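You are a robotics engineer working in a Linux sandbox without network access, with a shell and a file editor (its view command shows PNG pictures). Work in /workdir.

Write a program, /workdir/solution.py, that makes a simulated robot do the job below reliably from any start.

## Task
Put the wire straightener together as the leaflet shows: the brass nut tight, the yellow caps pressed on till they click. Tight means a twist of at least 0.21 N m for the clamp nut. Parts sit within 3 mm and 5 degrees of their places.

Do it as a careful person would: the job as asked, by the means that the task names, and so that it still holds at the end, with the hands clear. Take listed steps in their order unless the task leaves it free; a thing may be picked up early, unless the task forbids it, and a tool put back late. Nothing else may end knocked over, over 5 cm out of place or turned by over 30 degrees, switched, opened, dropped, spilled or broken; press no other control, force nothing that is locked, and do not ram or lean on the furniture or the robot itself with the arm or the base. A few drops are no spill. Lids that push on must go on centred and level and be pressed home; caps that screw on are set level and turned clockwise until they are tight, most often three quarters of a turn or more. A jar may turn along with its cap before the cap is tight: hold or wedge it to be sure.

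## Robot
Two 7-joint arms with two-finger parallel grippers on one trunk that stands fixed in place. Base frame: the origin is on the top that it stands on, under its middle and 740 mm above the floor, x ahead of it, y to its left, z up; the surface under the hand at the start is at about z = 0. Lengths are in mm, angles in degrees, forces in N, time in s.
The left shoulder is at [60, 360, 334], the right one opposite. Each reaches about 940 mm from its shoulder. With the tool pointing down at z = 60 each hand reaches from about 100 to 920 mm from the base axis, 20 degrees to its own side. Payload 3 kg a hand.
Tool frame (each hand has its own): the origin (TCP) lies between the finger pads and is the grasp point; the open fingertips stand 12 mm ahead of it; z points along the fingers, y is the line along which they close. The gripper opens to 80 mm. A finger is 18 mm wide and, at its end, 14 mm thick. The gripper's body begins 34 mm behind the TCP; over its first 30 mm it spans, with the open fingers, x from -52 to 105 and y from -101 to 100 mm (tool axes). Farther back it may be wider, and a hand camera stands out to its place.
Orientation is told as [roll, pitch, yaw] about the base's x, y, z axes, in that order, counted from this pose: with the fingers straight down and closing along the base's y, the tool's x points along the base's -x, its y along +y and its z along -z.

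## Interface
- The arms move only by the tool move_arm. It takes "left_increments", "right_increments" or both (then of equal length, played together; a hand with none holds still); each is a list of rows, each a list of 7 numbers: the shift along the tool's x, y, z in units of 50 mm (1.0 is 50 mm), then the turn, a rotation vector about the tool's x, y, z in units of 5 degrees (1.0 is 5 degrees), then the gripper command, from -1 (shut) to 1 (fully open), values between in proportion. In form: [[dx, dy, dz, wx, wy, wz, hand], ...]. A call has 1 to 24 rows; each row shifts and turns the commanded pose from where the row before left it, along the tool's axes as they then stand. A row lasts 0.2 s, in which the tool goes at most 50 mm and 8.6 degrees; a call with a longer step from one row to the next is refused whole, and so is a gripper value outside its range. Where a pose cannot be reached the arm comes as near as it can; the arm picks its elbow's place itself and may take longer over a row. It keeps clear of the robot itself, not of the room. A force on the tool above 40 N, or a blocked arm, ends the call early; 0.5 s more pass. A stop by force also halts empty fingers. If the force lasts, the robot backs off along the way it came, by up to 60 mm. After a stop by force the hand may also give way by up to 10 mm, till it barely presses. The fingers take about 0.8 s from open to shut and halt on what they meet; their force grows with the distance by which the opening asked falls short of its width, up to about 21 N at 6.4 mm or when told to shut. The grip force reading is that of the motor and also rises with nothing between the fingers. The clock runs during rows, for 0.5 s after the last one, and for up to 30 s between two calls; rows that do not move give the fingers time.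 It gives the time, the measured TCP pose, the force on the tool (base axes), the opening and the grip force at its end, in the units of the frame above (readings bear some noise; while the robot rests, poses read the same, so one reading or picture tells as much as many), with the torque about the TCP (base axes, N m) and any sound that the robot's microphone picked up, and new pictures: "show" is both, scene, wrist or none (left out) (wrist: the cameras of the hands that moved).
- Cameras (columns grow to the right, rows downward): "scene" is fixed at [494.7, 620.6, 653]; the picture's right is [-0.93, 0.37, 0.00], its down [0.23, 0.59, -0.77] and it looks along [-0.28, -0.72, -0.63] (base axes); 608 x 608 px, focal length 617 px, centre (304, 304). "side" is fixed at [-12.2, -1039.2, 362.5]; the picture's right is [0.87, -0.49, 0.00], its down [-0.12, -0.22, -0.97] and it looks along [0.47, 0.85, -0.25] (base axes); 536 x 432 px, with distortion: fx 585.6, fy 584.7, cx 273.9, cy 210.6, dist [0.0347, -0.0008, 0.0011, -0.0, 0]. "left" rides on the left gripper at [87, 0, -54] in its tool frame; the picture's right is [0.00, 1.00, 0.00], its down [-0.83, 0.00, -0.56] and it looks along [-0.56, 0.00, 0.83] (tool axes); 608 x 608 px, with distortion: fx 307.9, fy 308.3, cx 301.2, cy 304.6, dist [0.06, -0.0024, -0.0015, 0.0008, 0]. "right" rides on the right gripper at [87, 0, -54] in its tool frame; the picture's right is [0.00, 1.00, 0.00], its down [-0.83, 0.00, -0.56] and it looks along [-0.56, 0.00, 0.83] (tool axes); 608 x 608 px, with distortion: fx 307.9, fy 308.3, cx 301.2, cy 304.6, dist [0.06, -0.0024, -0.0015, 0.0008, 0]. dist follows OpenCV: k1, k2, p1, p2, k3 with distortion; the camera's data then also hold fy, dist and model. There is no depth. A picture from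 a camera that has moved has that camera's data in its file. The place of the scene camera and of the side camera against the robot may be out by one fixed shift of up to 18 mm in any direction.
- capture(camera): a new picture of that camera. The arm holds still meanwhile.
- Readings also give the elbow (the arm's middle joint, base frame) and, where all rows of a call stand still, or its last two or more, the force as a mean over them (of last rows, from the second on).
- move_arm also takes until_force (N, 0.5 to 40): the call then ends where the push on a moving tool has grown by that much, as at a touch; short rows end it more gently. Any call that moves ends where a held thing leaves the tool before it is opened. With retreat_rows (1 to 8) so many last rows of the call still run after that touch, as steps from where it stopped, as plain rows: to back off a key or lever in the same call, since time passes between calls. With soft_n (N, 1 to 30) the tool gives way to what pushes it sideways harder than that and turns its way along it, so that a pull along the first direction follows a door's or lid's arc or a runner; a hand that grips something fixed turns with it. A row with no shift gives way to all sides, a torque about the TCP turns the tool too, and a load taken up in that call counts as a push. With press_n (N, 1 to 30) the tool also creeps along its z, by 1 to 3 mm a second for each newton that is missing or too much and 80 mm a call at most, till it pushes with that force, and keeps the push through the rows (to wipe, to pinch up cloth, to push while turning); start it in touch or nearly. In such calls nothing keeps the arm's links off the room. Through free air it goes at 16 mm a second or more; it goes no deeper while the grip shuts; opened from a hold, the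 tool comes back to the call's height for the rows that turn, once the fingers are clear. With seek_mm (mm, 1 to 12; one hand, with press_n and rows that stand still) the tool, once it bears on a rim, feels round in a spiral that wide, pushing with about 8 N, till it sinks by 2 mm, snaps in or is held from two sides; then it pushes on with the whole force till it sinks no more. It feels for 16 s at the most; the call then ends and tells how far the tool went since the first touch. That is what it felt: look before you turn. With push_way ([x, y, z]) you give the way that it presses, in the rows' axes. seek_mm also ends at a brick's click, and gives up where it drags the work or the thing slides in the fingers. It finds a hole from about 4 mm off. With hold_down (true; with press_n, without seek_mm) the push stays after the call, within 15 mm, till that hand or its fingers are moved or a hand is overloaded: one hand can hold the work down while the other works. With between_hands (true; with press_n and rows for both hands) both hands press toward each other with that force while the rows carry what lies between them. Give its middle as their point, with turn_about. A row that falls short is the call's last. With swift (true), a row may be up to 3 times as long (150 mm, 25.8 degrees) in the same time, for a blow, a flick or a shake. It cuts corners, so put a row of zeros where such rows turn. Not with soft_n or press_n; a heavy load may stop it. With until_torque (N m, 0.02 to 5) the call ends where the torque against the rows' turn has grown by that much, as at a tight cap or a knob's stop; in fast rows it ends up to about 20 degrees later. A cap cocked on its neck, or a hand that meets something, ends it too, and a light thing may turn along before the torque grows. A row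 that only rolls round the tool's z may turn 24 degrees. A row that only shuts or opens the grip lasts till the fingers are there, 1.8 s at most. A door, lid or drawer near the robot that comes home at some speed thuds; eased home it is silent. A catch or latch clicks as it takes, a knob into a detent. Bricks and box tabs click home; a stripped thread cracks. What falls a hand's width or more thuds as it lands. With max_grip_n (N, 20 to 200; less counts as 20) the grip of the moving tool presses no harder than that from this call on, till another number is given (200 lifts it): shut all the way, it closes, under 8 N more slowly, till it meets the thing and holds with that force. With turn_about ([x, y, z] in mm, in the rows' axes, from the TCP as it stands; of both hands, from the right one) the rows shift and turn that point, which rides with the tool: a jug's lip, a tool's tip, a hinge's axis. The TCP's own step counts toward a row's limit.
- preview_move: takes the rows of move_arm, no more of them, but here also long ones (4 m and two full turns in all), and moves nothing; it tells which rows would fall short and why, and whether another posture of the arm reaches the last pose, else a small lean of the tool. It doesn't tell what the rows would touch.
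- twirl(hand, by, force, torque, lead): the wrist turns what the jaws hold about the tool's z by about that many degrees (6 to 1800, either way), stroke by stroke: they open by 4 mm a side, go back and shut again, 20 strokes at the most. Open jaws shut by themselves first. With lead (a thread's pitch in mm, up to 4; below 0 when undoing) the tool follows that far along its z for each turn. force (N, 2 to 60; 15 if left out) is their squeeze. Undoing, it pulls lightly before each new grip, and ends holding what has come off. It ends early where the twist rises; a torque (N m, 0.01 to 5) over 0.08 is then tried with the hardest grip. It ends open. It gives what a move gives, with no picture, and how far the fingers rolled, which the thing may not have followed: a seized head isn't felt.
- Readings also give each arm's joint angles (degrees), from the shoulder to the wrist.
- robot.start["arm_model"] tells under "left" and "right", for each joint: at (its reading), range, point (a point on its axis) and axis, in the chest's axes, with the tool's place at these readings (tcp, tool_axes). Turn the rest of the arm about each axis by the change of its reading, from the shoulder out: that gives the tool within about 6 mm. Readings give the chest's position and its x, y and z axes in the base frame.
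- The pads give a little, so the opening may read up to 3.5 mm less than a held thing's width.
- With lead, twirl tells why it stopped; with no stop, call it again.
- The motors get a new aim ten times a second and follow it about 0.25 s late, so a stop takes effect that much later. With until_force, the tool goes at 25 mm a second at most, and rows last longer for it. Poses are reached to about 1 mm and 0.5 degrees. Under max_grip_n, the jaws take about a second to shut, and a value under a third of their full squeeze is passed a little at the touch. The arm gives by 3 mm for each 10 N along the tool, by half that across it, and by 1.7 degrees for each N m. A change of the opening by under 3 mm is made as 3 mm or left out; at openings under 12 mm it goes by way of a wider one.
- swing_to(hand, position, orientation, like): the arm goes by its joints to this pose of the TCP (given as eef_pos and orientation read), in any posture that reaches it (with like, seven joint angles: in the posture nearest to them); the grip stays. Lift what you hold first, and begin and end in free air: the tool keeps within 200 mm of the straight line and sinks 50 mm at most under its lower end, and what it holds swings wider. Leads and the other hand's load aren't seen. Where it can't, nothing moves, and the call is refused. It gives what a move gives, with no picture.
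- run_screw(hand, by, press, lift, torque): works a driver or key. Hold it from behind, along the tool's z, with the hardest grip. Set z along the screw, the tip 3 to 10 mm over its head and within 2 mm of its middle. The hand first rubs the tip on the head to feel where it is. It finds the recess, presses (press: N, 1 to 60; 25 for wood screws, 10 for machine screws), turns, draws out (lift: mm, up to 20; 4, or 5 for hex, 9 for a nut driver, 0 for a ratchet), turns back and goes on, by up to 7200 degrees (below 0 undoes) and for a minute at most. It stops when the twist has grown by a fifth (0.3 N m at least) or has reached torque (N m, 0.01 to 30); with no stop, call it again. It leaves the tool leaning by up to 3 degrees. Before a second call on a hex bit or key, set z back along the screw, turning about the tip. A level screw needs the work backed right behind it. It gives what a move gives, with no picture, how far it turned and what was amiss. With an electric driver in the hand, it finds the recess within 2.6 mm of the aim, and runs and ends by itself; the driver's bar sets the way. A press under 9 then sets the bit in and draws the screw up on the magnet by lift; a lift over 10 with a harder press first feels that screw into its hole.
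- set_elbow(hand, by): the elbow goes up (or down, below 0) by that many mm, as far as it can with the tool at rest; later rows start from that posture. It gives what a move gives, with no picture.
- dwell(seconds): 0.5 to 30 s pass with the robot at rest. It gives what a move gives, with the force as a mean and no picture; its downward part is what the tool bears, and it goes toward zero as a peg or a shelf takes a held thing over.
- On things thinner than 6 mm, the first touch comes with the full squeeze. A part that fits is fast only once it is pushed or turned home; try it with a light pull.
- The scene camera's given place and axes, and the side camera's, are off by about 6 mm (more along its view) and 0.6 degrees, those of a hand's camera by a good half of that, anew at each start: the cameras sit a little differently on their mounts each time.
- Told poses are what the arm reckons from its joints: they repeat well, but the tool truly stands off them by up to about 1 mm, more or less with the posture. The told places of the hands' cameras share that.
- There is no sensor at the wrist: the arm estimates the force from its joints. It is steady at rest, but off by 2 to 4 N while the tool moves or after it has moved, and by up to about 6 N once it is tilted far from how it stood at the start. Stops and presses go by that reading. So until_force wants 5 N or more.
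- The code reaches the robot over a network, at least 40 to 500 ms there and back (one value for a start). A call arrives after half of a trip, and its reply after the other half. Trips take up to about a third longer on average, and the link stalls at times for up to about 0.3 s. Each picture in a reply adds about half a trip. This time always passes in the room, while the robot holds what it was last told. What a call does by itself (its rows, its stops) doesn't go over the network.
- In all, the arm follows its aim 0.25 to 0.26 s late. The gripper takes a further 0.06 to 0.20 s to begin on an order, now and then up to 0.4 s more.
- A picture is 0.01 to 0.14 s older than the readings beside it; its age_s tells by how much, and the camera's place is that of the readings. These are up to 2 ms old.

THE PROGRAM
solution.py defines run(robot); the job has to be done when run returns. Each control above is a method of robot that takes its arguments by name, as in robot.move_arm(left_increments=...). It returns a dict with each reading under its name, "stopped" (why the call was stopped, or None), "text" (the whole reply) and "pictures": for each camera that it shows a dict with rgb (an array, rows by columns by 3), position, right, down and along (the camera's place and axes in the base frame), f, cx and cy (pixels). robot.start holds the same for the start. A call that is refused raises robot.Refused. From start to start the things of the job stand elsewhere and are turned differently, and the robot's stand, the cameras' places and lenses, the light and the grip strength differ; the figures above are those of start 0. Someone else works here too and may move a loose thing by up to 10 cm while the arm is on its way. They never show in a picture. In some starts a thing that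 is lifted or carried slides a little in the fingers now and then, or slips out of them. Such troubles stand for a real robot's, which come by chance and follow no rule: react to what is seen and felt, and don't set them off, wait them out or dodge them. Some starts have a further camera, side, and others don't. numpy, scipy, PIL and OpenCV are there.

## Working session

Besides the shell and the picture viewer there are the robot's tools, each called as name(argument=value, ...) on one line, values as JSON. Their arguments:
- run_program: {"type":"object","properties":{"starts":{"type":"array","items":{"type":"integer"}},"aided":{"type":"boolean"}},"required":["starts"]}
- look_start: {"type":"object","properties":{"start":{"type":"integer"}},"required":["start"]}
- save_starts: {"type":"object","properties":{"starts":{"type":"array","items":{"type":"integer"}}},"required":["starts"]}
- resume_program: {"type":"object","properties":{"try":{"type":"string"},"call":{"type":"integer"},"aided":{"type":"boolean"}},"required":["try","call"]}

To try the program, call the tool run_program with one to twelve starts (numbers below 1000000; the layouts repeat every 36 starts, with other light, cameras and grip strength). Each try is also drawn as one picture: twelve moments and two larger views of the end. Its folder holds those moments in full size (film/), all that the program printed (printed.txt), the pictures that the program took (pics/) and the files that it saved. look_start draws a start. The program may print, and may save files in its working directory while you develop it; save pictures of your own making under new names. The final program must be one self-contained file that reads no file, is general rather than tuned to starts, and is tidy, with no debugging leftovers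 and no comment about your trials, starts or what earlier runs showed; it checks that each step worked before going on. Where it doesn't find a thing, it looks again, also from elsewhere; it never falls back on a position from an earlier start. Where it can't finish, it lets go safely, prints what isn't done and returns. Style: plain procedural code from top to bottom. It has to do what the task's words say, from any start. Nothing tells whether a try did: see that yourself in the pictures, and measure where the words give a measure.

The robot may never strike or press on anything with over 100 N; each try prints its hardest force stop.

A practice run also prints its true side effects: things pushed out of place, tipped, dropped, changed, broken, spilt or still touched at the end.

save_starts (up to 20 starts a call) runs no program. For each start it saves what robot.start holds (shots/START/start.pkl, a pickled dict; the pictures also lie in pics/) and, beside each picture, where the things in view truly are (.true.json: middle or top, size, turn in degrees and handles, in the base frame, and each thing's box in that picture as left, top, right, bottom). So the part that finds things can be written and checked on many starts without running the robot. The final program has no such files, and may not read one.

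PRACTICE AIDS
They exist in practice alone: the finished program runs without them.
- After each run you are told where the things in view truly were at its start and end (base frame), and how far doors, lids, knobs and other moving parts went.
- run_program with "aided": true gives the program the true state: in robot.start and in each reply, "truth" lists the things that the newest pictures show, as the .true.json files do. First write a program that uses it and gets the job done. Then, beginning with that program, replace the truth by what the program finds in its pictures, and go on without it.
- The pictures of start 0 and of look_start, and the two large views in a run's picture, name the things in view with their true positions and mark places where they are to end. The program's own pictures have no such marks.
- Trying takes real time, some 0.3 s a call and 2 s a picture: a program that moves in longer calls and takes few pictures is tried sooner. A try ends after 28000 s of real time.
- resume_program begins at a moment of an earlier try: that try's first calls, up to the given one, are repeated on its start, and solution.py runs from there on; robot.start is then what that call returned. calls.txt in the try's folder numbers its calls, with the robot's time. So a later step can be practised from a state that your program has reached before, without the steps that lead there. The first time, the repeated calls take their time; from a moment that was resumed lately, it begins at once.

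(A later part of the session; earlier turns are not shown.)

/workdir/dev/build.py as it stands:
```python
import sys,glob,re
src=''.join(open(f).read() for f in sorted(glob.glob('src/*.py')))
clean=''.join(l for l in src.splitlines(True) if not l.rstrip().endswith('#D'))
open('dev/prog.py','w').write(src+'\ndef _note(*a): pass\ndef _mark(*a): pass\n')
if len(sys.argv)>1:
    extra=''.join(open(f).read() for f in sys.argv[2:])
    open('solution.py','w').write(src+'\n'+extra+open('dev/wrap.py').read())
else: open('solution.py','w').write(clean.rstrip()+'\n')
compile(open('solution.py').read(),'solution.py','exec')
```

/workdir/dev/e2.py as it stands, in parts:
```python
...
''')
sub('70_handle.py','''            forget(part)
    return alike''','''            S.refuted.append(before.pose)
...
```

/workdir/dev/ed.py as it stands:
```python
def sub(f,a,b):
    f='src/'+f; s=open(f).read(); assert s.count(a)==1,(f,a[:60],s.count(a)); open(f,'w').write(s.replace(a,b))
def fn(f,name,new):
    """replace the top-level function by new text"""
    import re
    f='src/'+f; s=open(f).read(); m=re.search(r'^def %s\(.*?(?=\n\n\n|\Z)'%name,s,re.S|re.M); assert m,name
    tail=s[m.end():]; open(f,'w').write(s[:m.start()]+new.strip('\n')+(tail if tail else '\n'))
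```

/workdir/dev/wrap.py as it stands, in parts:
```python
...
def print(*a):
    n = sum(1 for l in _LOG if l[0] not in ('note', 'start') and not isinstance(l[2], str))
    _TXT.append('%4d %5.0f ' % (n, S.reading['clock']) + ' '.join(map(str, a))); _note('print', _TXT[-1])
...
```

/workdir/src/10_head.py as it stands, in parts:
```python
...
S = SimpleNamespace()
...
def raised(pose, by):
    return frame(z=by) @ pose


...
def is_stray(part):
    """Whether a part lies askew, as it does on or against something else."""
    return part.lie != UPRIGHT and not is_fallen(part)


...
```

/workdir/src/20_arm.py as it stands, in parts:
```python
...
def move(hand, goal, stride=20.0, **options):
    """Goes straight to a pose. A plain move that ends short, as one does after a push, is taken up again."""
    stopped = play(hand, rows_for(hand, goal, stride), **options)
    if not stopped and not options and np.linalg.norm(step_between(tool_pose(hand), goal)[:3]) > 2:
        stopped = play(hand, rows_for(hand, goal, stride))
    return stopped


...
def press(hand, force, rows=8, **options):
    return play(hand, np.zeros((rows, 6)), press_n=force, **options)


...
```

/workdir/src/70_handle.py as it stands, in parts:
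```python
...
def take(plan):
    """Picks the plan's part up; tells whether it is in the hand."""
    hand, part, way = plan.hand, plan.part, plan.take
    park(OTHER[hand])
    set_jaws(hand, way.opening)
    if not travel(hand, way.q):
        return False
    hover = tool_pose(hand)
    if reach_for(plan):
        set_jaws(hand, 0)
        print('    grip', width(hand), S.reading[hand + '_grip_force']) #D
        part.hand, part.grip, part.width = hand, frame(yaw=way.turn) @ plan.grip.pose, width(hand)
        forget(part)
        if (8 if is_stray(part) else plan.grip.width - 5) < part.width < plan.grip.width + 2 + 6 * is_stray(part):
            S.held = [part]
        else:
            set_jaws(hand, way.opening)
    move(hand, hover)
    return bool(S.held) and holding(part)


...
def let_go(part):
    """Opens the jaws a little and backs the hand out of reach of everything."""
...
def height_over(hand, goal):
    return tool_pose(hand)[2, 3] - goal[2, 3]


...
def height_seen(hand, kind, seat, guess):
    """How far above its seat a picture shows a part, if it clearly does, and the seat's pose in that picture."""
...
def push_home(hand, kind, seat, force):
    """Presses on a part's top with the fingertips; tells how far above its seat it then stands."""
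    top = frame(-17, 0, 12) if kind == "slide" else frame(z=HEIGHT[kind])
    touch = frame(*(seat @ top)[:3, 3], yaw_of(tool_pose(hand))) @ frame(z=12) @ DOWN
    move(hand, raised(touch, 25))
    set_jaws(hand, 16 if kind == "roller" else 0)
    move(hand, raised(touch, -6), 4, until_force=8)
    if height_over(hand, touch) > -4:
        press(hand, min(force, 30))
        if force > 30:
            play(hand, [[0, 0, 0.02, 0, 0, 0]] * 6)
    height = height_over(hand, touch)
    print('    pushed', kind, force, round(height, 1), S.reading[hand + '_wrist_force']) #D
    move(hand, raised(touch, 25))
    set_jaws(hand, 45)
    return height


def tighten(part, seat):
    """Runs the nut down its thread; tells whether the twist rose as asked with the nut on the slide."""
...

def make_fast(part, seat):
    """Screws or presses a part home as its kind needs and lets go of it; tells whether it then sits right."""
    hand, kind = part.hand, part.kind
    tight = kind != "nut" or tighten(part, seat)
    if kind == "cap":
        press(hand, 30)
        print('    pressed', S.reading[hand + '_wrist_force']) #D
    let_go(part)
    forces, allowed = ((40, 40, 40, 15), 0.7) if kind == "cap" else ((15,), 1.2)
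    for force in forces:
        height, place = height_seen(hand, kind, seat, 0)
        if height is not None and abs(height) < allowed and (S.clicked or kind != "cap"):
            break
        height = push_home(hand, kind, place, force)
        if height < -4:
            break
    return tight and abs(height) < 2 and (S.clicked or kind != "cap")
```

```bash
cd /workdir && for s in 52 55 56 57 58 59 60 61; do echo == $s; grep -B4 -A4 "fell short\|barred\|not as thought" runs/034_start$s/dbg.txt | grep -v "in hand\|  plate \|  rest \|  seen \|twirl\| grip \|mount\|pressed\|pushed\|  seek\|snap" | sed 's/stopped in row//; s/the force on the tool//; s/; the commanded pose.*l//' | cut -c 1-120; done; grep -h mount runs/034*/dbg.txt | awk '{print $NF}' | tr '\n' ' '
```

```text
== 52
 322   675   plan cap (0, 0) left 19 [ 426. -205.    0.] lean 0 w 22 46 z 16 
 326   683     relocate cap (0, 0) 1.0 [-1.1  0.2  0.1  0. ]
 328   687     not as thought cap (0, 0)
 330   688     looked round 0 {}
 338   698     looked round 2 {}
 338   698     found cap (0, 0) [ 428. -259.    0.] 0 0.86
 338   698   plan cap (0, 0) left 23 [ 428. -259.    0.] lean 0 w 22 46 z 16 
== 55
 227   491    refused swing_to it found no way there; nothing moved
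 229   497    refused swing_to it found no way there; nothing moved
 232   503     relocate roller (0, 0) 0.75 [-1.1 -2.8 -0.1  0. ]
 233   506       !  3 (left hand): the arm was blocked (arm near the robot's body); the commanded pose is now the m []
 233   506     fell short [-0.1 -0.6 26.2 -0.4 -0.4  0.1]
 235   508   plan roller (0, 0) left 114 [335. 451.  -0.] lean 0 w 40 64 z 14 
 235   508    refused swing_to it found no way there; nothing moved
 238   514     relocate roller (0, 0) 0.53 [ 0.3  0.1 -0.   0. ]
 239   517     fell short [ 0.2 -0.3 26.3 -0.1 -0.1  0. ]
 241   518   plan roller (0, 0) left 102 [335. 451.  -0.] lean 0 w 40 64 z 14 
 248   529     relocate roller (0, 0) 0.79 [-0.4  0.2 -0.1  0. ]
 250   532     relocate roller (0, 0) 0.79 [-0.2  0.1  0.   0. ]
== 56
 462   809   plan cap (0, 0) right 88 [ 304. -439.    0.] lean 0 w 22 46 z 16 
 469   820     relocate cap (0, 0) 1.0 [ 0.1 -1.9 -0.   0. ]
 471   824     not as thought cap (0, 0)
 472   825   plan cap (0, 0) right 67 [ 365. -470.    0.] lean 0 w 22 46 z 16 
 477   833     relocate cap (0, 0) 1.0 [ 0.3 -0.4 -0.   0. ]
 479   836     relocate cap (0, 0) 1.0 [ 0.3 -0.6  0.3  0. ]
== 57
 223   547   plan roller (0, 0) left 158 [264. 579.   0.] lean 0 w 40 64 z 14 
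 233   566    refused swing_to it found no way there; nothing moved
 236   572     relocate roller (0, 0) 0.99 [0.1 0.3 0.1 0. ]
 237   575     fell short [ 0.4  0.9 31.1  0.2  0.  -0.1]
 239   577   plan roller (0, 0) left 142 [264. 579.   0.] lean 0 w 40 64 z 14 
 247   590     relocate roller (0, 0) 1.0 [ 0.3 -0.1  0.1  0. ]
 249   594     relocate roller (0, 0) 0.99 [ 0.2 -0.4 -0.2  0. ]
== 58
 467   887   plan guide (0, 0) left 265 [59. 75.  0.] lean 14 w 28 52 z 30 [381.  -1.]
 475   902    refused swing_to it found no way there; nothing moved
 477   908       !  23 (left hand): the arm was blocked (arm near the robot's body); the commanded pose is now the  []
 477   908     way barred False [  23.  -12.   52.  170. -110.  -10.  112.]
 477   908   plan guide (0, 0) right 213 [59. 75.  0.] lean 22 w 27 51 z 30 [381.   2.]
 490   930     relocate guide (0, 0) 0.96 [-1.2 -0.  -0.   3.7]
 492   933     relocate guide (0, 0) 0.98 [0.2 0.2 0.1 0.3]
--
 547  1021     found guide (0, 0) [56. 74.  0.] -18 0.87
 547  1021   plan guide (0, 0) left 268 [56. 74.  0.] lean 14 w 16 40 z 30 [381.  -1.]
 562  1048     relocate guide (0, 0) 1.0 [-0.2  0.   0.1  0.4]
 563  1050       !  1 (left hand): the arm was blocked (arm near the robot's body); the commanded pose is now the m []
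 563  1050     fell short [-0.  -0.  51.9 -0.1  0.1 -0.2]
 564  1050   plan guide (0, 0) right 283 [56. 74.  0.] lean 22 w 27 51 z 30 [382.  -1.]
 574  1068     relocate guide (0, 0) 0.97 [ 0.4 -0.3 -0.1 -0.5]
 576  1071     relocate guide (0, 0) 1.0 [ 0.3  0.3 -0.1  0.1]
--
 599  1104     found guide (0, 0) [58. 73.  0.] 134 0.54
 599  1104   plan guide (0, 0) left 303 [58. 73.  0.] lean 14 w 27 51 z 30 [381.  -1.]
 614  1128     relocate guide (0, 0) 0.89 [ 1.9  0.6 -0.1  1.7]
 615  1132       !  1 (left hand): the arm was blocked (arm near the robot's body); the commanded pose is now the m []
 615  1132     fell short [-0.1 -2.7 34.3 -0.4  0.1 -1.6]
 616  1132   plan guide (0, 0) right 218 [56. 74. -0.] lean 22 w 16 40 z 30 [382.  -1.]
 631  1158     relocate guide (0, 0) 1.0 [-1.  -0.1 -0.   0.4]
 633  1161     relocate guide (0, 0) 1.0 [ 0.3 -0.7  0.1 -0.3]
== 59
 235   641   plan roller (0, 0) left 197 [607. 164.   0.] lean 14 w 40 64 z 16 [205.   3.]
 244   665     relocate roller (0, 0) 0.99 [ 0.2 -0.9 -0.3  0. ]
 246   669     relocate roller (0, 0) 0.0 [0. 0. 0. 0.]
 246   669     not as thought roller (0, 0)
 248   671     looked round 0 {}
 256   683     looked round 2 {}
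 256   683     found roller (0, 0) [523. 159.   0.] 0 0.82
 256   683   plan roller (0, 0) left 55 [523. 159.   0.] lean 0 w 40 64 z 14 
== 60
 245   497   plan roller (0, 0) left 46 [556. 234.   0.] lean 0 w 40 64 z 14 
 250   505     not as thought roller (0, 0)
 251   506   plan roller (0, 0) left 193 [592. 224.   0.] lean 14 w 40 64 z 16 [443.   5.]
 255   515     not as thought roller (0, 0)
 256   516   plan roller (0, 0) left 207 [620. 217.   0.] lean 22 w 40 64 z 16 [443.   5.]
 258   524     relocate roller (0, 0) 0.97 [-0.5 -1.  -0.2  0. ]
 260   528     relocate roller (0, 0) 0.85 [0.4 0.1 0.2 0. ]
== 61
 153   449   plan roller (0, 0) left 19 [225. -88.   0.] lean 0 w 40 64 z 14 
 159   459     not as thought roller (0, 0)
 160   460   plan roller (0, 0) left 24 [ 158. -102.    0.] lean 0 w 40 64 z 14 
 163   465     relocate roller (0, 0) 0.97 [ 0.1  0.6 -0.2  0. ]
 165   468     relocate roller (0, 0) 0.98 [-0.1 -0.3 -0.4  0. ]
0.32 0.21 0.19 0.28 0.26 0.41 0.25 0.75 0.25 0.28 0.29 0.25 0.3 0.31 0.32 0.37 0.27 0.33 0.18 0.33 0.28 0.31 0.24 0.19 
```

```bash
cd /workdir && sed -n '/ 467 /,$p' runs/034_start58/dbg.txt | grep -v "  plate \|  rest \|  seen \|relocate" | sed 's/stopped in row//; s/the force on the tool//; s/; the commanded pose.*//' | cut -c 1-125; grep -B7 -A3 "431   971" runs/034_start53/dbg.txt | cut -c 1-150
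```

```text
 467   887   plan guide (0, 0) left 265 [59. 75.  0.] lean 14 w 28 52 z 30 [381.  -1.]
 475   902    refused swing_to it found no way there; nothing moved
 477   908       !  23 (left hand): the arm was blocked (arm near the robot's body)
 477   908     way barred False [  23.  -12.   52.  170. -110.  -10.  112.]
 477   908   plan guide (0, 0) right 213 [59. 75.  0.] lean 22 w 27 51 z 30 [381.   2.]
 494   937     grip 16.1 34.9
 503   947     looked round 1 {}
 511   958     looked round 2 {}
 511   958     found guide (0, 0) [56. 71.  0.] 138 0.49
 511   958   plan guide (0, 0) left 277 [56. 71.  0.] lean 14 w 27 51 z 30 [379.   1.]
 526   985     grip 15.3 35.3
 537   999     looked round 1 {}
 540  1003    refused swing_to it found no way there; nothing moved
 542  1009    refused swing_to it found no way there; nothing moved
 544  1015    refused swing_to it found no way there; nothing moved
 547  1021     looked round 2 {}
 547  1021     found guide (0, 0) [56. 74.  0.] -18 0.87
 547  1021   plan guide (0, 0) left 268 [56. 74.  0.] lean 14 w 16 40 z 30 [381.  -1.]
 563  1050       !  1 (left hand): the arm was blocked (arm near the robot's body)
 563  1050     fell short [-0.  -0.  51.9 -0.1  0.1 -0.2]
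 564  1050   plan guide (0, 0) right 283 [56. 74.  0.] lean 22 w 27 51 z 30 [382.  -1.]
 578  1075     grip 16.0 35.5
 586  1084     looked round 1 {}
 599  1104     looked round 2 {}
 599  1104     found guide (0, 0) [58. 73.  0.] 134 0.54
 599  1104   plan guide (0, 0) left 303 [58. 73.  0.] lean 14 w 27 51 z 30 [381.  -1.]
 615  1132       !  1 (left hand): the arm was blocked (arm near the robot's body)
 615  1132     fell short [-0.1 -2.7 34.3 -0.4  0.1 -1.6]
 616  1132   plan guide (0, 0) right 218 [56. 74. -0.] lean 22 w 16 40 z 30 [382.  -1.]
 635  1165     grip 16.0 34.4
 639  1171     in hand 0.49 [ 0.  -0.5  0.8  0.  -0.   0. ] 16.0
 641  1178       !  6 (right hand):  changed by as much as was asked
 641  1178     put -0.2 -0.7
 648  1186     looked round 1 {}
 655  1194     looked round 2 {}
 655  1194     found guide (0, 0) [379.   1.   0.] 61 0.51
 655  1194   plan guide (0, 0) right 48 [379.   1.   0.] lean 0 w 28 52 z 30 
 669  1219     grip 27.3 35.6
 677  1229     in hand 0.99 [-0.  -0.3 -0.2  0.  -0.   0. ] 27.3
 689  1247 The wire straightener is assembled.
 358   833     not as thought roller (0, 0)
 390   886     looked round 6 {'roller': 1}
 390   886     suspect roller [440.   1.  -4.] 3.4
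 420   938     looked round 6 {'roller': 1}
 420   938     stray roller [441.  -0.  -2.] -63 [-108.   -6.] 0.96
 420   938   plan roller stray right 306 [441.  -0.  -2.] lean 0 w 40 64 z 14 [440.   0.]
 428   967     grip 0.0 23.7
 431   971     looked round 0 {}
 438   983     looked round 2 {}
 438   983     found roller (0, 0) [425. -50.   0.] 0 0.6
 438   983   plan roller (0, 0) right 37 [425. -50.   0.] lean 0 w 40 64 z 14 
```

View /workdir/runs/034_start53/film.png

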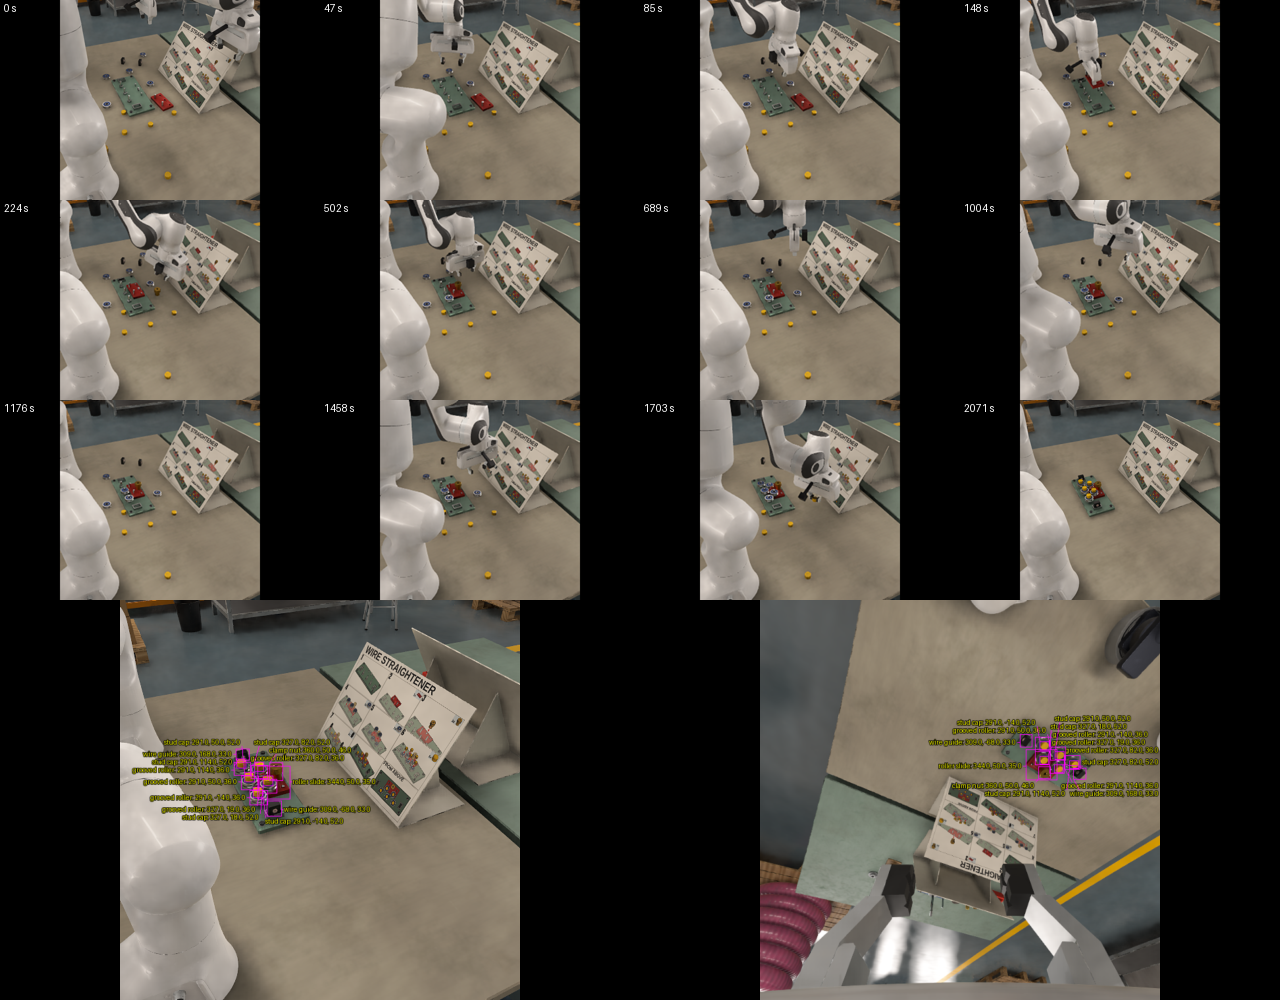

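```bash
cd /workdir && cat > /tmp/e8.py <<'E'
import sys; sys.path.insert(0,'dev')
from ed import *
sub('70_handle.py','''        if (8 if is_stray(part) else plan.grip.width - 5) < part.width < plan.grip.width + 2 + 6 * is_stray(part):
''','''        least, most = (plan.grip.width - 5, plan.grip.width + 2) if plan.seat else (6, plan.grip.width + 8)
        if least < part.width < most:
''')
sub('70_handle.py','''    move(hand, raised(touch, -6), 4, until_force=8)
    if height_over(hand, touch) > -4:
        press(hand, min(force, 30))
''','''    move(hand, raised(touch, 5), 5, until_force=12)
    press(hand, 8, 6)
    if height_over(hand, touch) > -4:
        press(hand, min(force, 30))
''')
fn('70_handle.py','make_fast','''
def make_fast(part, seat):
    """Screws or presses a part home as its kind needs and lets go of it; tells whether it then sits right."""
    hand, kind = part.hand, part.kind
    tight = kind != "nut" or tighten(part, seat)
    if kind == "cap":
        press(hand, 30)
        print('    pressed', S.reading[hand + '_wrist_force']) #D
    let_go(part)
    forces, allowed = ((30, 40, 40, 15), 2.0) if kind == "cap" else ((15,), 1.2)
    for force in forces:
        height, place = height_seen(hand, kind, seat, 0)
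        if height is not None and abs(height) < allowed and (S.clicked or kind != "cap"):
            break
        height = push_home(hand, kind, place, force)
        if height < -4:
            break
    return tight and abs(height) < 2.3 and (S.clicked or kind != "cap")
''')
E
python3 /tmp/e8.py && python3 dev/build.py dbg
```

```text
(no output)
```

run_program(starts=[53,60,63,64,65,66,67,68,69,70,71,72])

```text
start 53: the program ran to its end; ended at 1208 s after 606 calls; force stops 0; side effects: none; picture: runs/035_start53/film.png
truly, at the start (base frame, mm): roller slide middle [434.0, -66.0, 19.0], turned -83.0 degrees; grooved roller middle [190.0, 17.0, 8.0], turned 158.0 degrees; grooved roller middle [442.0, 93.0, 8.0], turned -128.0 degrees; grooved roller middle [247.0, 254.0, 8.0], turned 99.0 degrees; grooved roller middle [382.0, 259.0, 8.0], turned 82.0 degrees; grooved roller middle [526.0, 411.0, 8.0], turned -80.0 degrees; wire guide middle [381.0, 372.0, 17.0], turned -36.0 degrees; wire guide middle [469.0, 310.0, 17.0], turned -35.0 degrees; clamp nut middle [114.0, -248.0, 18.0], turned -13.0 degrees; stud cap middle [285.0, -428.0, 8.0], turned -37.0 degrees; stud cap middle [246.0, -64.0, 8.0], turned -7.0 degrees; stud cap middle [212.0, -179.0, 8.0], turned 156.0 degrees; stud cap middle [326.0, -183.0, 8.0], turned -100.0 degrees; stud cap middle [450.0, -161.0, 8.0], turned 115.0 degrees; leaflet middle [642.0, 2.0, 133.0], turned -89.0 degrees
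truly, at the end (base frame, mm): roller slide middle [344.0, 50.0, 35.0], turned -90.0 degrees; grooved roller middle [327.0, 18.0, 36.0], turned 114.0 degrees; grooved roller middle [291.0, -14.0, 36.0], turned 142.0 degrees; grooved roller middle [327.0, 82.0, 36.0], turned 9.0 degrees; grooved roller middle [291.0, 114.0, 36.0], turned 146.0 degrees; grooved roller middle [291.0, 50.0, 36.0], turned -114.0 degrees; wire guide middle [309.0, 168.0, 33.0], turned -90.0 degrees; wire guide middle [309.0, -68.0, 33.0], turned -90.0 degrees; clamp nut middle [360.0, 50.0, 46.0], turned 173.0 degrees; stud cap middle [327.0, 82.0, 52.0], turned 54.0 degrees; stud cap middle [327.0, 18.0, 52.0], turned -97.0 degrees; stud cap middle [291.0, 50.0, 52.0], turned 171.0 degrees; stud cap middle [291.0, 114.0, 52.0], turned -85.0 degrees; stud cap middle [291.0, -14.0, 52.0], turned 145.0 degrees
 606  1208 The wire straightener is assembled. real 958 s, cpu 74 s

start 60: the program ran to its end; ended at 2064 s after 1273 calls; force stops 31, the hardest at 51 N; side effects: none; picture: runs/035_start60/film.png
truly, at the start (base frame, mm): roller slide middle [475.0, -381.0, 19.0], turned -118.0 degrees; grooved roller middle [199.0, -33.0, 8.0], turned -11.0 degrees; grooved roller middle [554.0, 234.0, 8.0], turned -104.0 degrees; grooved roller middle [421.0, 155.0, 8.0], turned -157.0 degrees; grooved roller middle [401.0, 298.0, 8.0], turned 144.0 degrees; grooved roller middle [287.0, 207.0, 8.0], turned 131.0 degrees; wire guide middle [243.0, 345.0, 17.0], turned -148.0 degrees; wire guide middle [444.0, -122.0, 17.0], turned 43.0 degrees; clamp nut middle [263.0, -444.0, 18.0], turned 39.0 degrees; stud cap middle [355.0, -402.0, 8.0], turned 94.0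 degrees; stud cap middle [391.0, -320.0, 8.0], turned 93.0 degrees; stud cap middle [215.0, -237.0, 8.0], turned 66.0 degrees; stud cap middle [474.0, -60.0, 8.0], turned 137.0 degrees; stud cap middle [368.0, -252.0, 8.0], turned 129.0 degrees; leaflet middle [630.0, -38.0, 133.0], turned -88.0 degrees; leaflet middle [921.0, -50.0, 133.0], turned 90.0 degrees
truly, at the end (base frame, mm): roller slide middle [344.0, -50.0, 35.0], turned -90.0 degrees; grooved roller middle [199.0, -33.0, 8.0], turned -11.0 degrees; grooved roller middle [554.0, 234.0, 8.0], turned -104.0 degrees; grooved roller middle [421.0, 155.0, 8.0], turned -157.0 degrees; grooved roller middle [401.0, 298.0, 8.0], turned 144.0 degrees; grooved roller middle [287.0, 207.0, 8.0], turned 131.0 degrees; wire guide middle [243.0, 345.0, 17.0], turned -148.0 degrees; wire guide middle [444.0, -122.0, 17.0], turned 43.0 degrees; clamp nut middle [360.0, -50.0, 46.0], turned 158.0 degrees; stud cap middle [355.0, -402.0, 8.0], turned 94.0 degrees; stud cap middle [391.0, -320.0, 8.0], turned 93.0 degrees; stud cap middle [215.0, -237.0, 8.0], turned 66.0 degrees; stud cap middle [474.0, -60.0, 8.0], turned 137.0 degrees; stud cap middle [368.0, -252.0, 8.0], turned 129.0 degrees
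1273  2064 Not done: the nut could not be fitted; 13 parts are not in place. real 1627 s, cpu 208 s

start 63: the program ran to its end; ended at 748 s after 414 calls; force stops 0; side effects: none; picture: runs/035_start63/film.png
truly, at the start (base frame, mm): roller slide middle [357.0, -263.0, 19.0], turned -153.0 degrees; grooved roller middle [294.0, 441.0, 8.0], turned -70.0 degrees; grooved roller middle [532.0, 204.0, 8.0], turned 49.0 degrees; grooved roller middle [316.0, 247.0, 8.0], turned 18.0 degrees; grooved roller middle [457.0, 20.0, 8.0], turned 165.0 degrees; grooved roller middle [329.0, 317.0, 8.0], turned -123.0 degrees; wire guide middle [343.0, 141.0, 17.0], turned -131.0 degrees; wire guide middle [154.0, 51.0, 17.0], turned 3.0 degrees; clamp nut middle [452.0, -171.0, 18.0], turned -57.0 degrees; stud cap middle [244.0, -260.0, 8.0], turned 157.0 degrees; stud cap middle [182.0, -101.0, 8.0], turned -66.0 degrees; stud cap middle [439.0, -78.0, 8.0], turned 61.0 degrees; stud cap middle [142.0, -187.0, 8.0], turned 120.0 degrees; stud cap middle [235.0, -351.0, 8.0], turned 86.0 degrees; leaflet middle [630.0, -72.0, 133.0], turned -91.0 degrees
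truly, at the end (base frame, mm): roller slide middle [344.0, -50.0, 35.0], turned -90.0 degrees; grooved roller middle [327.0, -18.0, 36.0], turned -85.0 degrees; grooved roller middle [291.0, -114.0, 36.0], turned -56.0 degrees; grooved roller middle [291.0, 14.0, 36.0], turned 77.0 degrees; grooved roller middle [291.0, -50.0, 36.0], turned 176.0 degrees; grooved roller middle [327.0, -82.0, 36.0], turned 162.0 degrees; wire guide middle [309.0, -168.0, 33.0], turned -90.0 degrees; wire guide middle [309.0, 68.0, 33.0], turned -90.0 degrees; clamp nut middle [360.0, -50.0, 46.0], turned -83.0 degrees; stud cap middle [291.0, -50.0, 52.0], turned -161.0 degrees; stud cap middle [291.0, 14.0, 52.0], turned -81.0 degrees; stud cap middle [291.0, -114.0, 52.0], turned 61.0 degrees; stud cap middle [327.0, -82.0, 52.0], turned 104.0 degrees; stud cap middle [327.0, -18.0, 52.0], turned 176.0 degrees
 413   748 The wire straightener is assembled. real 700 s, cpu 45 s

start 64: the program ran to its end; ended at 854 s after 511 calls; force stops 0; side effects: none; picture: runs/035_start64/film.png
truly, at the start (base frame, mm): roller slide middle [439.0, -42.0, 19.0], turned 58.0 degrees; grooved roller middle [174.0, -11.0, 8.0], turned 41.0 degrees; grooved roller middle [361.0, 254.0, 8.0], turned -69.0 degrees; grooved roller middle [260.0, 362.0, 8.0], turned 131.0 degrees; grooved roller middle [171.0, 94.0, 8.0], turned 177.0 degrees; grooved roller middle [218.0, 176.0, 8.0], turned -110.0 degrees; wire guide middle [433.0, 70.0, 17.0], turned -112.0 degrees; wire guide middle [508.0, 243.0, 17.0], turned -162.0 degrees; clamp nut middle [199.0, -365.0, 18.0], turned 75.0 degrees; stud cap middle [580.0, -437.0, 8.0], turned 146.0 degrees; stud cap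 middle [201.0, -91.0, 8.0], turned -43.0 degrees; stud cap middle [253.0, -483.0, 8.0], turned 129.0 degrees; stud cap middle [307.0, -276.0, 8.0], turned 27.0 degrees; stud cap middle [379.0, -259.0, 8.0], turned 146.0 degrees; leaflet middle [623.0, -63.0, 133.0], turned -93.0 degrees
truly, at the end (base frame, mm): roller slide middle [344.0, -50.0, 35.0], turned -90.0 degrees; grooved roller middle [291.0, -114.0, 36.0], turned -19.0 degrees; grooved roller middle [291.0, 14.0, 36.0], turned -9.0 degrees; grooved roller middle [327.0, -18.0, 36.0], turned 85.0 degrees; grooved roller middle [327.0, -82.0, 36.0], turned 102.0 degrees; grooved roller middle [291.0, -50.0, 36.0], turned -171.0 degrees; wire guide middle [309.0, 67.0, 33.0], turned -90.0 degrees; wire guide middle [309.0, -168.0, 33.0], turned 90.0 degrees; clamp nut middle [360.0, -50.0, 46.0], turned -160.0 degrees; stud cap middle [327.0, -82.0, 52.0], turned -154.0 degrees; stud cap middle [291.0, 14.0, 52.0], turned -71.0 degrees; stud cap middle [327.0, -18.0, 52.0], turned -126.0 degrees; stud cap middle [291.0, -50.0, 52.0], turned 42.0 degrees; stud cap middle [291.0, -114.0, 52.0], turned 147.0 degrees
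 511   854 The wire straightener is assembled. real 767 s, cpu 57 s

start 65: the program ran to its end; ended at 916 s after 481 calls; force stops 0; side effects: none; picture: runs/035_start65/film.png
truly, at the start (base frame, mm): roller slide middle [270.0, -24.0, 19.0], turned 153.0 degrees; grooved roller middle [212.0, 489.0, 8.0], turned 9.0 degrees; grooved roller middle [311.0, 471.0, 8.0], turned 122.0 degrees; grooved roller middle [92.0, 569.0, 8.0], turned 104.0 degrees; grooved roller middle [406.0, 318.0, 8.0], turned 15.0 degrees; grooved roller middle [198.0, 367.0, 8.0], turned -177.0 degrees; wire guide middle [307.0, 534.0, 17.0], turned -129.0 degrees; wire guide middle [260.0, 430.0, 17.0], turned -2.0 degrees; clamp nut middle [103.0, 67.0, 18.0], turned -170.0 degrees; stud cap middle [445.0, -34.0, 8.0], turned 150.0 degrees; stud cap middle [393.0, 167.0, 8.0], turned -172.0 degrees; stud cap middle [167.0, 72.0, 8.0], turned 20.0 degrees; stud cap middle [380.0, -145.0, 8.0], turned 176.0 degrees; stud cap middle [404.0, -195.0, 8.0], turned 127.0 degrees; leaflet middle [583.0, 211.0, 133.0], turned -88.0 degrees; leaflet middle [871.0, 200.0, 133.0], turned 90.0 degrees
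truly, at the end (base frame, mm): roller slide middle [294.0, 200.0, 35.0], turned -90.0 degrees; grooved roller middle [277.0, 168.0, 36.0], turned -80.0 degrees; grooved roller middle [241.0, 200.0, 36.0], turned 48.0 degrees; grooved roller middle [241.0, 264.0, 36.0], turned 104.0 degrees; grooved roller middle [241.0, 136.0, 36.0], turned 30.0 degrees; grooved roller middle [277.0, 233.0, 36.0], turned 179.0 degrees; wire guide middle [259.0, 82.0, 33.0], turned 91.0 degrees; wire guide middle [259.0, 318.0, 33.0], turned -89.0 degrees; clamp nut middle [310.0, 200.0, 46.0], turned 2.0 degrees; stud cap middle [241.0, 136.0, 52.0], turned 180.0 degrees; stud cap middle [241.0, 200.0, 52.0], turned -127.0 degrees; stud cap middle [277.0, 232.0, 52.0], turned 64.0 degrees; stud cap middle [241.0, 264.0, 52.0], turned -153.0 degrees; stud cap middle [277.0, 168.0, 52.0], turned 159.0 degrees
 481   916 The wire straightener is assembled. real 831 s, cpu 51 s

start 66: the program ran to its end; ended at 818 s after 493 calls; force stops 1, the hardest at 40 N; side effects: none; picture: runs/035_start66/film.png
truly, at the start (base frame, mm): roller slide middle [136.0, -184.0, 19.0], turned -128.0 degrees; grooved roller middle [252.0, 200.0, 8.0], turned 45.0 degrees; grooved roller middle [158.0, 162.0, 8.0], turned 163.0 degrees; grooved roller middle [408.0, 109.0, 8.0], turned 105.0 degrees; grooved roller middle [350.0, 220.0, 8.0], turned 135.0 degrees; grooved roller middle [311.0, 304.0, 8.0], turned 164.0 degrees; wire guide middle [366.0, -331.0, 17.0], turned 54.0 degrees; wire guide middle [186.0, -90.0, 17.0], turned 124.0 degrees; clamp nut middle [438.0, -178.0, 18.0], turned 4.0 degrees; stud cap middle [439.0, -74.0, 8.0], turned -58.0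 degrees; stud cap middle [313.0, -393.0, 8.0], turned 56.0 degrees; stud cap middle [279.0, -263.0, 8.0], turned -150.0 degrees; stud cap middle [253.0, -347.0, 8.0], turned -12.0 degrees; stud cap middle [374.0, -112.0, 8.0], turned 172.0 degrees; leaflet middle [594.0, -57.0, 133.0], turned -90.0 degrees; leaflet middle [871.0, -100.0, 133.0], turned 90.0 degrees
truly, at the end (base frame, mm): roller slide middle [294.0, -100.0, 35.0], turned -90.0 degrees; grooved roller middle [241.0, -36.0, 36.0], turned 90.0 degrees; grooved roller middle [277.0, -133.0, 36.0], turned 83.0 degrees; grooved roller middle [241.0, -164.0, 36.0], turned 15.0 degrees; grooved roller middle [241.0, -100.0, 36.0], turned 150.0 degrees; grooved roller middle [278.0, -68.0, 36.0], turned 88.0 degrees; wire guide middle [259.0, -218.0, 33.0], turned 89.0 degrees; wire guide middle [259.0, 18.0, 33.0], turned -90.0 degrees; clamp nut middle [310.0, -100.0, 46.0], turned -55.0 degrees; stud cap middle [241.0, -100.0, 52.0], turned -102.0 degrees; stud cap middle [241.0, -164.0, 52.0], turned 56.0 degrees; stud cap middle [277.0, -68.0, 52.0], turned -120.0 degrees; stud cap middle [277.0, -132.0, 52.0], turned 53.0 degrees; stud cap middle [241.0, -36.0, 52.0], turned 142.0 degrees
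 492   818 The wire straightener is assembled. real 774 s, cpu 53 s

start 67: the program ran to its end; ended at 1071 s after 458 calls; force stops 0; side effects: none; picture: runs/035_start67/film.png
truly, at the start (base frame, mm): roller slide middle [191.0, -82.0, 19.0], turned -41.0 degrees; grooved roller middle [573.0, 376.0, 8.0], turned 155.0 degrees; grooved roller middle [372.0, 273.0, 8.0], turned -35.0 degrees; grooved roller middle [466.0, 151.0, 8.0], turned -112.0 degrees; grooved roller middle [186.0, 90.0, 8.0], turned 83.0 degrees; grooved roller middle [314.0, 413.0, 8.0], turned 16.0 degrees; wire guide middle [124.0, 128.0, 17.0], turned -156.0 degrees; wire guide middle [370.0, 347.0, 17.0], turned -136.0 degrees; clamp nut middle [452.0, -340.0, 18.0], turned 169.0 degrees; stud cap middle [448.0, 82.0, 8.0], turned -164.0 degrees; stud cap middle [447.0, -267.0, 8.0], turned 13.0 degrees; stud cap middle [383.0, -220.0, 8.0], turned -118.0 degrees; stud cap middle [472.0, -12.0, 8.0], turned 163.0 degrees; stud cap middle [182.0, -256.0, 8.0], turned -60.0 degrees; leaflet middle [645.0, -11.0, 133.0], turned -90.0 degrees; leaflet middle [921.0, 50.0, 133.0], turned 90.0 degrees
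truly, at the end (base frame, mm): roller slide middle [344.0, 50.0, 35.0], turned -90.0 degrees; grooved roller middle [327.0, 18.0, 36.0], turned 154.0 degrees; grooved roller middle [291.0, -14.0, 36.0], turned -36.0 degrees; grooved roller middle [291.0, 50.0, 36.0], turned -142.0 degrees; grooved roller middle [291.0, 114.0, 36.0], turned 173.0 degrees; grooved roller middle [327.0, 82.0, 36.0], turned 7.0 degrees; wire guide middle [309.0, 168.0, 33.0], turned 90.0 degrees; wire guide middle [309.0, -68.0, 33.0], turned -90.0 degrees; clamp nut middle [360.0, 50.0, 46.0], turned -129.0 degrees; stud cap middle [327.0, 18.0, 52.0], turned -163.0 degrees; stud cap middle [291.0, 50.0, 52.0], turned 13.0 degrees; stud cap middle [291.0, -14.0, 52.0], turned -119.0 degrees; stud cap middle [291.0, 114.0, 52.0], turned 178.0 degrees; stud cap middle [327.0, 82.0, 52.0], turned -45.0 degrees
 458  1071 The wire straightener is assembled. real 926 s, cpu 49 s

start 68: the program ran to its end; ended at 1119 s after 650 calls; force stops 0; side effects: none; picture: runs/035_start68/film.png
truly, at the start (base frame, mm): roller slide middle [295.0, -357.0, 19.0], turned -37.0 degrees; grooved roller middle [367.0, -29.0, 8.0], turned 100.0 degrees; grooved roller middle [226.0, 145.0, 8.0], turned 35.0 degrees; grooved roller middle [384.0, 337.0, 8.0], turned -25.0 degrees; grooved roller middle [116.0, 240.0, 8.0], turned -179.0 degrees; grooved roller middle [336.0, 65.0, 8.0], turned 48.0 degrees; wire guide middle [348.0, 228.0, 17.0], turned 59.0 degrees; wire guide middle [301.0, -4.0, 17.0], turned 57.0 degrees; clamp nut middle [314.0, -188.0, 18.0], turned -4.0 degrees; stud cap middle [337.0, -106.0, 8.0], turned 45.0 degrees; stud cap middle [287.0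, -446.0, 8.0], turned 109.0 degrees; stud cap middle [43.0, -206.0, 8.0], turned 113.0 degrees; stud cap middle [264.0, -213.0, 8.0], turned 67.0 degrees; stud cap middle [278.0, -513.0, 8.0], turned 17.0 degrees; leaflet middle [821.0, -50.0, 133.0], turned 90.0 degrees; leaflet middle [530.0, -100.0, 133.0], turned -91.0 degrees
truly, at the end (base frame, mm): roller slide middle [244.0, -50.0, 35.0], turned -90.0 degrees; grooved roller middle [191.0, -114.0, 36.0], turned 10.0 degrees; grooved roller middle [191.0, 14.0, 36.0], turned 91.0 degrees; grooved roller middle [227.0, -82.0, 36.0], turned -85.0 degrees; grooved roller middle [227.0, -19.0, 36.0], turned 79.0 degrees; grooved roller middle [191.0, -50.0, 36.0], turned 82.0 degrees; wire guide middle [209.0, -168.0, 33.0], turned 90.0 degrees; wire guide middle [209.0, 68.0, 33.0], turned 90.0 degrees; clamp nut middle [260.0, -50.0, 46.0], turned -57.0 degrees; stud cap middle [191.0, -114.0, 52.0], turned 45.0 degrees; stud cap middle [227.0, -83.0, 52.0], turned -175.0 degrees; stud cap middle [227.0, -19.0, 52.0], turned 7.0 degrees; stud cap middle [191.0, -50.0, 52.0], turned 76.0 degrees; stud cap middle [191.0, 14.0, 52.0], turned 120.0 degrees
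 649  1119 The wire straightener is assembled. real 954 s, cpu 71 s

start 69: the program ran to its end; ended at 877 s after 457 calls; force stops 0; side effects: none; picture: runs/035_start69/film.png
truly, at the start (base frame, mm): roller slide middle [466.0, -143.0, 19.0], turned 101.0 degrees; grooved roller middle [270.0, 344.0, 8.0], turned -37.0 degrees; grooved roller middle [317.0, 416.0, 8.0], turned -132.0 degrees; grooved roller middle [480.0, 210.0, 8.0], turned -75.0 degrees; grooved roller middle [221.0, 10.0, 8.0], turned 90.0 degrees; grooved roller middle [463.0, 32.0, 8.0], turned 156.0 degrees; wire guide middle [337.0, 218.0, 17.0], turned -88.0 degrees; wire guide middle [383.0, 513.0, 17.0], turned -125.0 degrees; clamp nut middle [502.0, -298.0, 18.0], turned -178.0 degrees; stud cap middle [344.0, -240.0, 8.0], turned 144.0 degrees; stud cap middle [306.0, -152.0, 8.0], turned 50.0 degrees; stud cap middle [509.0, -348.0, 8.0], turned 23.0 degrees; stud cap middle [198.0, -147.0, 8.0], turned -10.0 degrees; stud cap middle [151.0, -166.0, 8.0], turned -35.0 degrees; leaflet middle [635.0, 53.0, 133.0], turned -91.0 degrees
truly, at the end (base frame, mm): roller slide middle [344.0, 50.0, 35.0], turned -90.0 degrees; grooved roller middle [327.0, 18.0, 36.0], turned -82.0 degrees; grooved roller middle [326.0, 82.0, 36.0], turned -150.0 degrees; grooved roller middle [291.0, -14.0, 36.0], turned 179.0 degrees; grooved roller middle [291.0, 114.0, 36.0], turned -165.0 degrees; grooved roller middle [291.0, 50.0, 36.0], turned -174.0 degrees; wire guide middle [309.0, 168.0, 33.0], turned -89.0 degrees; wire guide middle [309.0, -68.0, 33.0], turned 90.0 degrees; clamp nut middle [360.0, 50.0, 46.0], turned 157.0 degrees; stud cap middle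 [291.0, 50.0, 52.0], turned 145.0 degrees; stud cap middle [291.0, -14.0, 52.0], turned 50.0 degrees; stud cap middle [291.0, 114.0, 52.0], turned 83.0 degrees; stud cap middle [327.0, 18.0, 52.0], turned 7.0 degrees; stud cap middle [327.0, 82.0, 52.0], turned -8.0 degrees
 457   876 The wire straightener is assembled. real 790 s, cpu 54 s

start 70: the program ran to its end; ended at 1033 s after 587 calls; force stops 0; side effects: none; picture: runs/035_start70/film.png
truly, at the start (base frame, mm): roller slide middle [418.0, -159.0, 19.0], turned -92.0 degrees; grooved roller middle [109.0, 149.0, 8.0], turned 37.0 degrees; grooved roller middle [248.0, 156.0, 8.0], turned -163.0 degrees; grooved roller middle [433.0, 79.0, 8.0], turned -115.0 degrees; grooved roller middle [446.0, 269.0, 8.0], turned -112.0 degrees; grooved roller middle [353.0, 391.0, 8.0], turned 98.0 degrees; wire guide middle [242.0, 276.0, 17.0], turned 101.0 degrees; wire guide middle [296.0, 209.0, 17.0], turned -74.0 degrees; clamp nut middle [329.0, -270.0, 18.0], turned -77.0 degrees; stud cap middle [435.0, -396.0, 8.0], turned -147.0 degrees; stud cap middle [473.0, -452.0, 8.0], turned -7.0 degrees; stud cap middle [467.0, -344.0, 8.0], turned 42.0 degrees; stud cap middle [503.0, -257.0, 8.0], turned 136.0 degrees; stud cap middle [371.0, -462.0, 8.0], turned -45.0 degrees; leaflet middle [608.0, 58.0, 133.0], turned -89.0 degrees
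truly, at the end (base frame, mm): roller slide middle [344.0, -50.0, 35.0], turned -90.0 degrees; grooved roller middle [327.0, -82.0, 36.0], turned -53.0 degrees; grooved roller middle [291.0, 14.0, 36.0], turned 147.0 degrees; grooved roller middle [291.0, -114.0, 36.0], turned 156.0 degrees; grooved roller middle [291.0, -50.0, 36.0], turned -113.0 degrees; grooved roller middle [327.0, -18.0, 36.0], turned -176.0 degrees; wire guide middle [309.0, 68.0, 33.0], turned 90.0 degrees; wire guide middle [309.0, -168.0, 33.0], turned -90.0 degrees; clamp nut middle [360.0, -50.0, 46.0], turned -103.0 degrees; stud cap middle [327.0, -83.0, 52.0], turned -101.0 degrees; stud cap middle [291.0, -50.0, 52.0], turned 69.0 degrees; stud cap middle [291.0, 14.0, 52.0], turned 102.0 degrees; stud cap middle [291.0, -114.0, 52.0], turned 135.0 degrees; stud cap middle [327.0, -19.0, 52.0], turned 59.0 degrees
 586  1033 The wire straightener is assembled. real 892 s, cpu 73 s

start 71: the program ran to its end; ended at 851 s after 461 calls; force stops 1, the hardest at 40 N; side effects: none; picture: runs/035_start71/film.png
truly, at the start (base frame, mm): roller slide middle [328.0, -285.0, 19.0], turned -153.0 degrees; grooved roller middle [302.0, 391.0, 8.0], turned 13.0 degrees; grooved roller middle [126.0, 116.0, 8.0], turned 155.0 degrees; grooved roller middle [478.0, 453.0, 8.0], turned 91.0 degrees; grooved roller middle [168.0, 37.0, 8.0], turned 32.0 degrees; grooved roller middle [396.0, 343.0, 8.0], turned 118.0 degrees; wire guide middle [430.0, 196.0, 17.0], turned -121.0 degrees; wire guide middle [463.0, -9.0, 17.0], turned -9.0 degrees; clamp nut middle [466.0, -180.0, 18.0], turned 96.0 degrees; stud cap middle [297.0, -150.0, 8.0], turned 141.0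 degrees; stud cap middle [209.0, -136.0, 8.0], turned -114.0 degrees; stud cap middle [108.0, -226.0, 8.0], turned 138.0 degrees; stud cap middle [78.0, -144.0, 8.0], turned 127.0 degrees; stud cap middle [389.0, -189.0, 8.0], turned 79.0 degrees; leaflet middle [617.0, 46.0, 133.0], turned -90.0 degrees; leaflet middle [921.0, 50.0, 133.0], turned 90.0 degrees
truly, at the end (base frame, mm): roller slide middle [344.0, 50.0, 35.0], turned -90.0 degrees; grooved roller middle [327.0, 18.0, 36.0], turned -131.0 degrees; grooved roller middle [327.0, 82.0, 36.0], turned 65.0 degrees; grooved roller middle [291.0, -14.0, 36.0], turned -44.0 degrees; grooved roller middle [291.0, 114.0, 36.0], turned 77.0 degrees; grooved roller middle [291.0, 50.0, 36.0], turned 75.0 degrees; wire guide middle [309.0, 168.0, 33.0], turned -90.0 degrees; wire guide middle [309.0, -68.0, 33.0], turned -90.0 degrees; clamp nut middle [360.0, 50.0, 46.0], turned 43.0 degrees; stud cap middle [291.0, 114.0, 52.0], turned 157.0 degrees; stud cap middle [291.0, 50.0, 52.0], turned -98.0 degrees; stud cap middle [327.0, 82.0, 52.0], turned -12.0 degrees; stud cap middle [327.0, 18.0, 52.0], turned 142.0 degrees; stud cap middle [291.0, -14.0, 52.0], turned 110.0 degrees
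 460   851 The wire straightener is assembled. real 761 s, cpu 52 s

start 72: the program ran to its end; ended at 1192 s after 670 calls; force stops 1, the hardest at 48 N; side effects: none; picture: runs/035_start72/film.png
truly, at the start (base frame, mm): roller slide middle [430.0, -232.0, 19.0], turned 74.0 degrees; grooved roller middle [537.0, 161.0, 8.0], turned 81.0 degrees; grooved roller middle [331.0, 87.0, 8.0], turned 162.0 degrees; grooved roller middle [193.0, 83.0, 8.0], turned 0.0 degrees; grooved roller middle [422.0, -111.0, 8.0], turned -137.0 degrees; grooved roller middle [100.0, 224.0, 8.0], turned 165.0 degrees; wire guide middle [473.0, 61.0, 17.0], turned 113.0 degrees; wire guide middle [416.0, 129.0, 17.0], turned -56.0 degrees; clamp nut middle [539.0, -542.0, 18.0], turned 120.0 degrees; stud cap middle [255.0, -291.0, 8.0], turned 123.0 degrees; stud cap middle [254.0, -469.0, 8.0], turned -88.0 degrees; stud cap middle [402.0, -352.0, 8.0], turned -22.0 degrees; stud cap middle [335.0, -403.0, 8.0], turned 162.0 degrees; stud cap middle [218.0, -191.0, 8.0], turned 41.0 degrees; leaflet middle [616.0, -140.0, 133.0], turned -91.0 degrees
truly, at the end (base frame, mm): roller slide middle [344.0, -100.0, 35.0], turned -90.0 degrees; grooved roller middle [291.0, -164.0, 36.0], turned -29.0 degrees; grooved roller middle [291.0, -36.0, 36.0], turned 177.0 degrees; grooved roller middle [327.0, -132.0, 36.0], turned -76.0 degrees; grooved roller middle [291.0, -100.0, 36.0], turned -168.0 degrees; grooved roller middle [327.0, -68.0, 36.0], turned 60.0 degrees; wire guide middle [309.0, 18.0, 33.0], turned -90.0 degrees; wire guide middle [309.0, -218.0, 33.0], turned -90.0 degrees; clamp nut middle [360.0, -100.0, 46.0], turned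 -158.0 degrees; stud cap middle [291.0, -100.0, 52.0], turned -176.0 degrees; stud cap middle [327.0, -132.0, 52.0], turned 3.0 degrees; stud cap middle [291.0, -164.0, 52.0], turned -22.0 degrees; stud cap middle [327.0, -68.0, 52.0], turned -129.0 degrees; stud cap middle [291.0, -36.0, 52.0], turned -4.0 degrees
 666  1192 The wire straightener is assembled. real 1009 s, cpu 71 s
```

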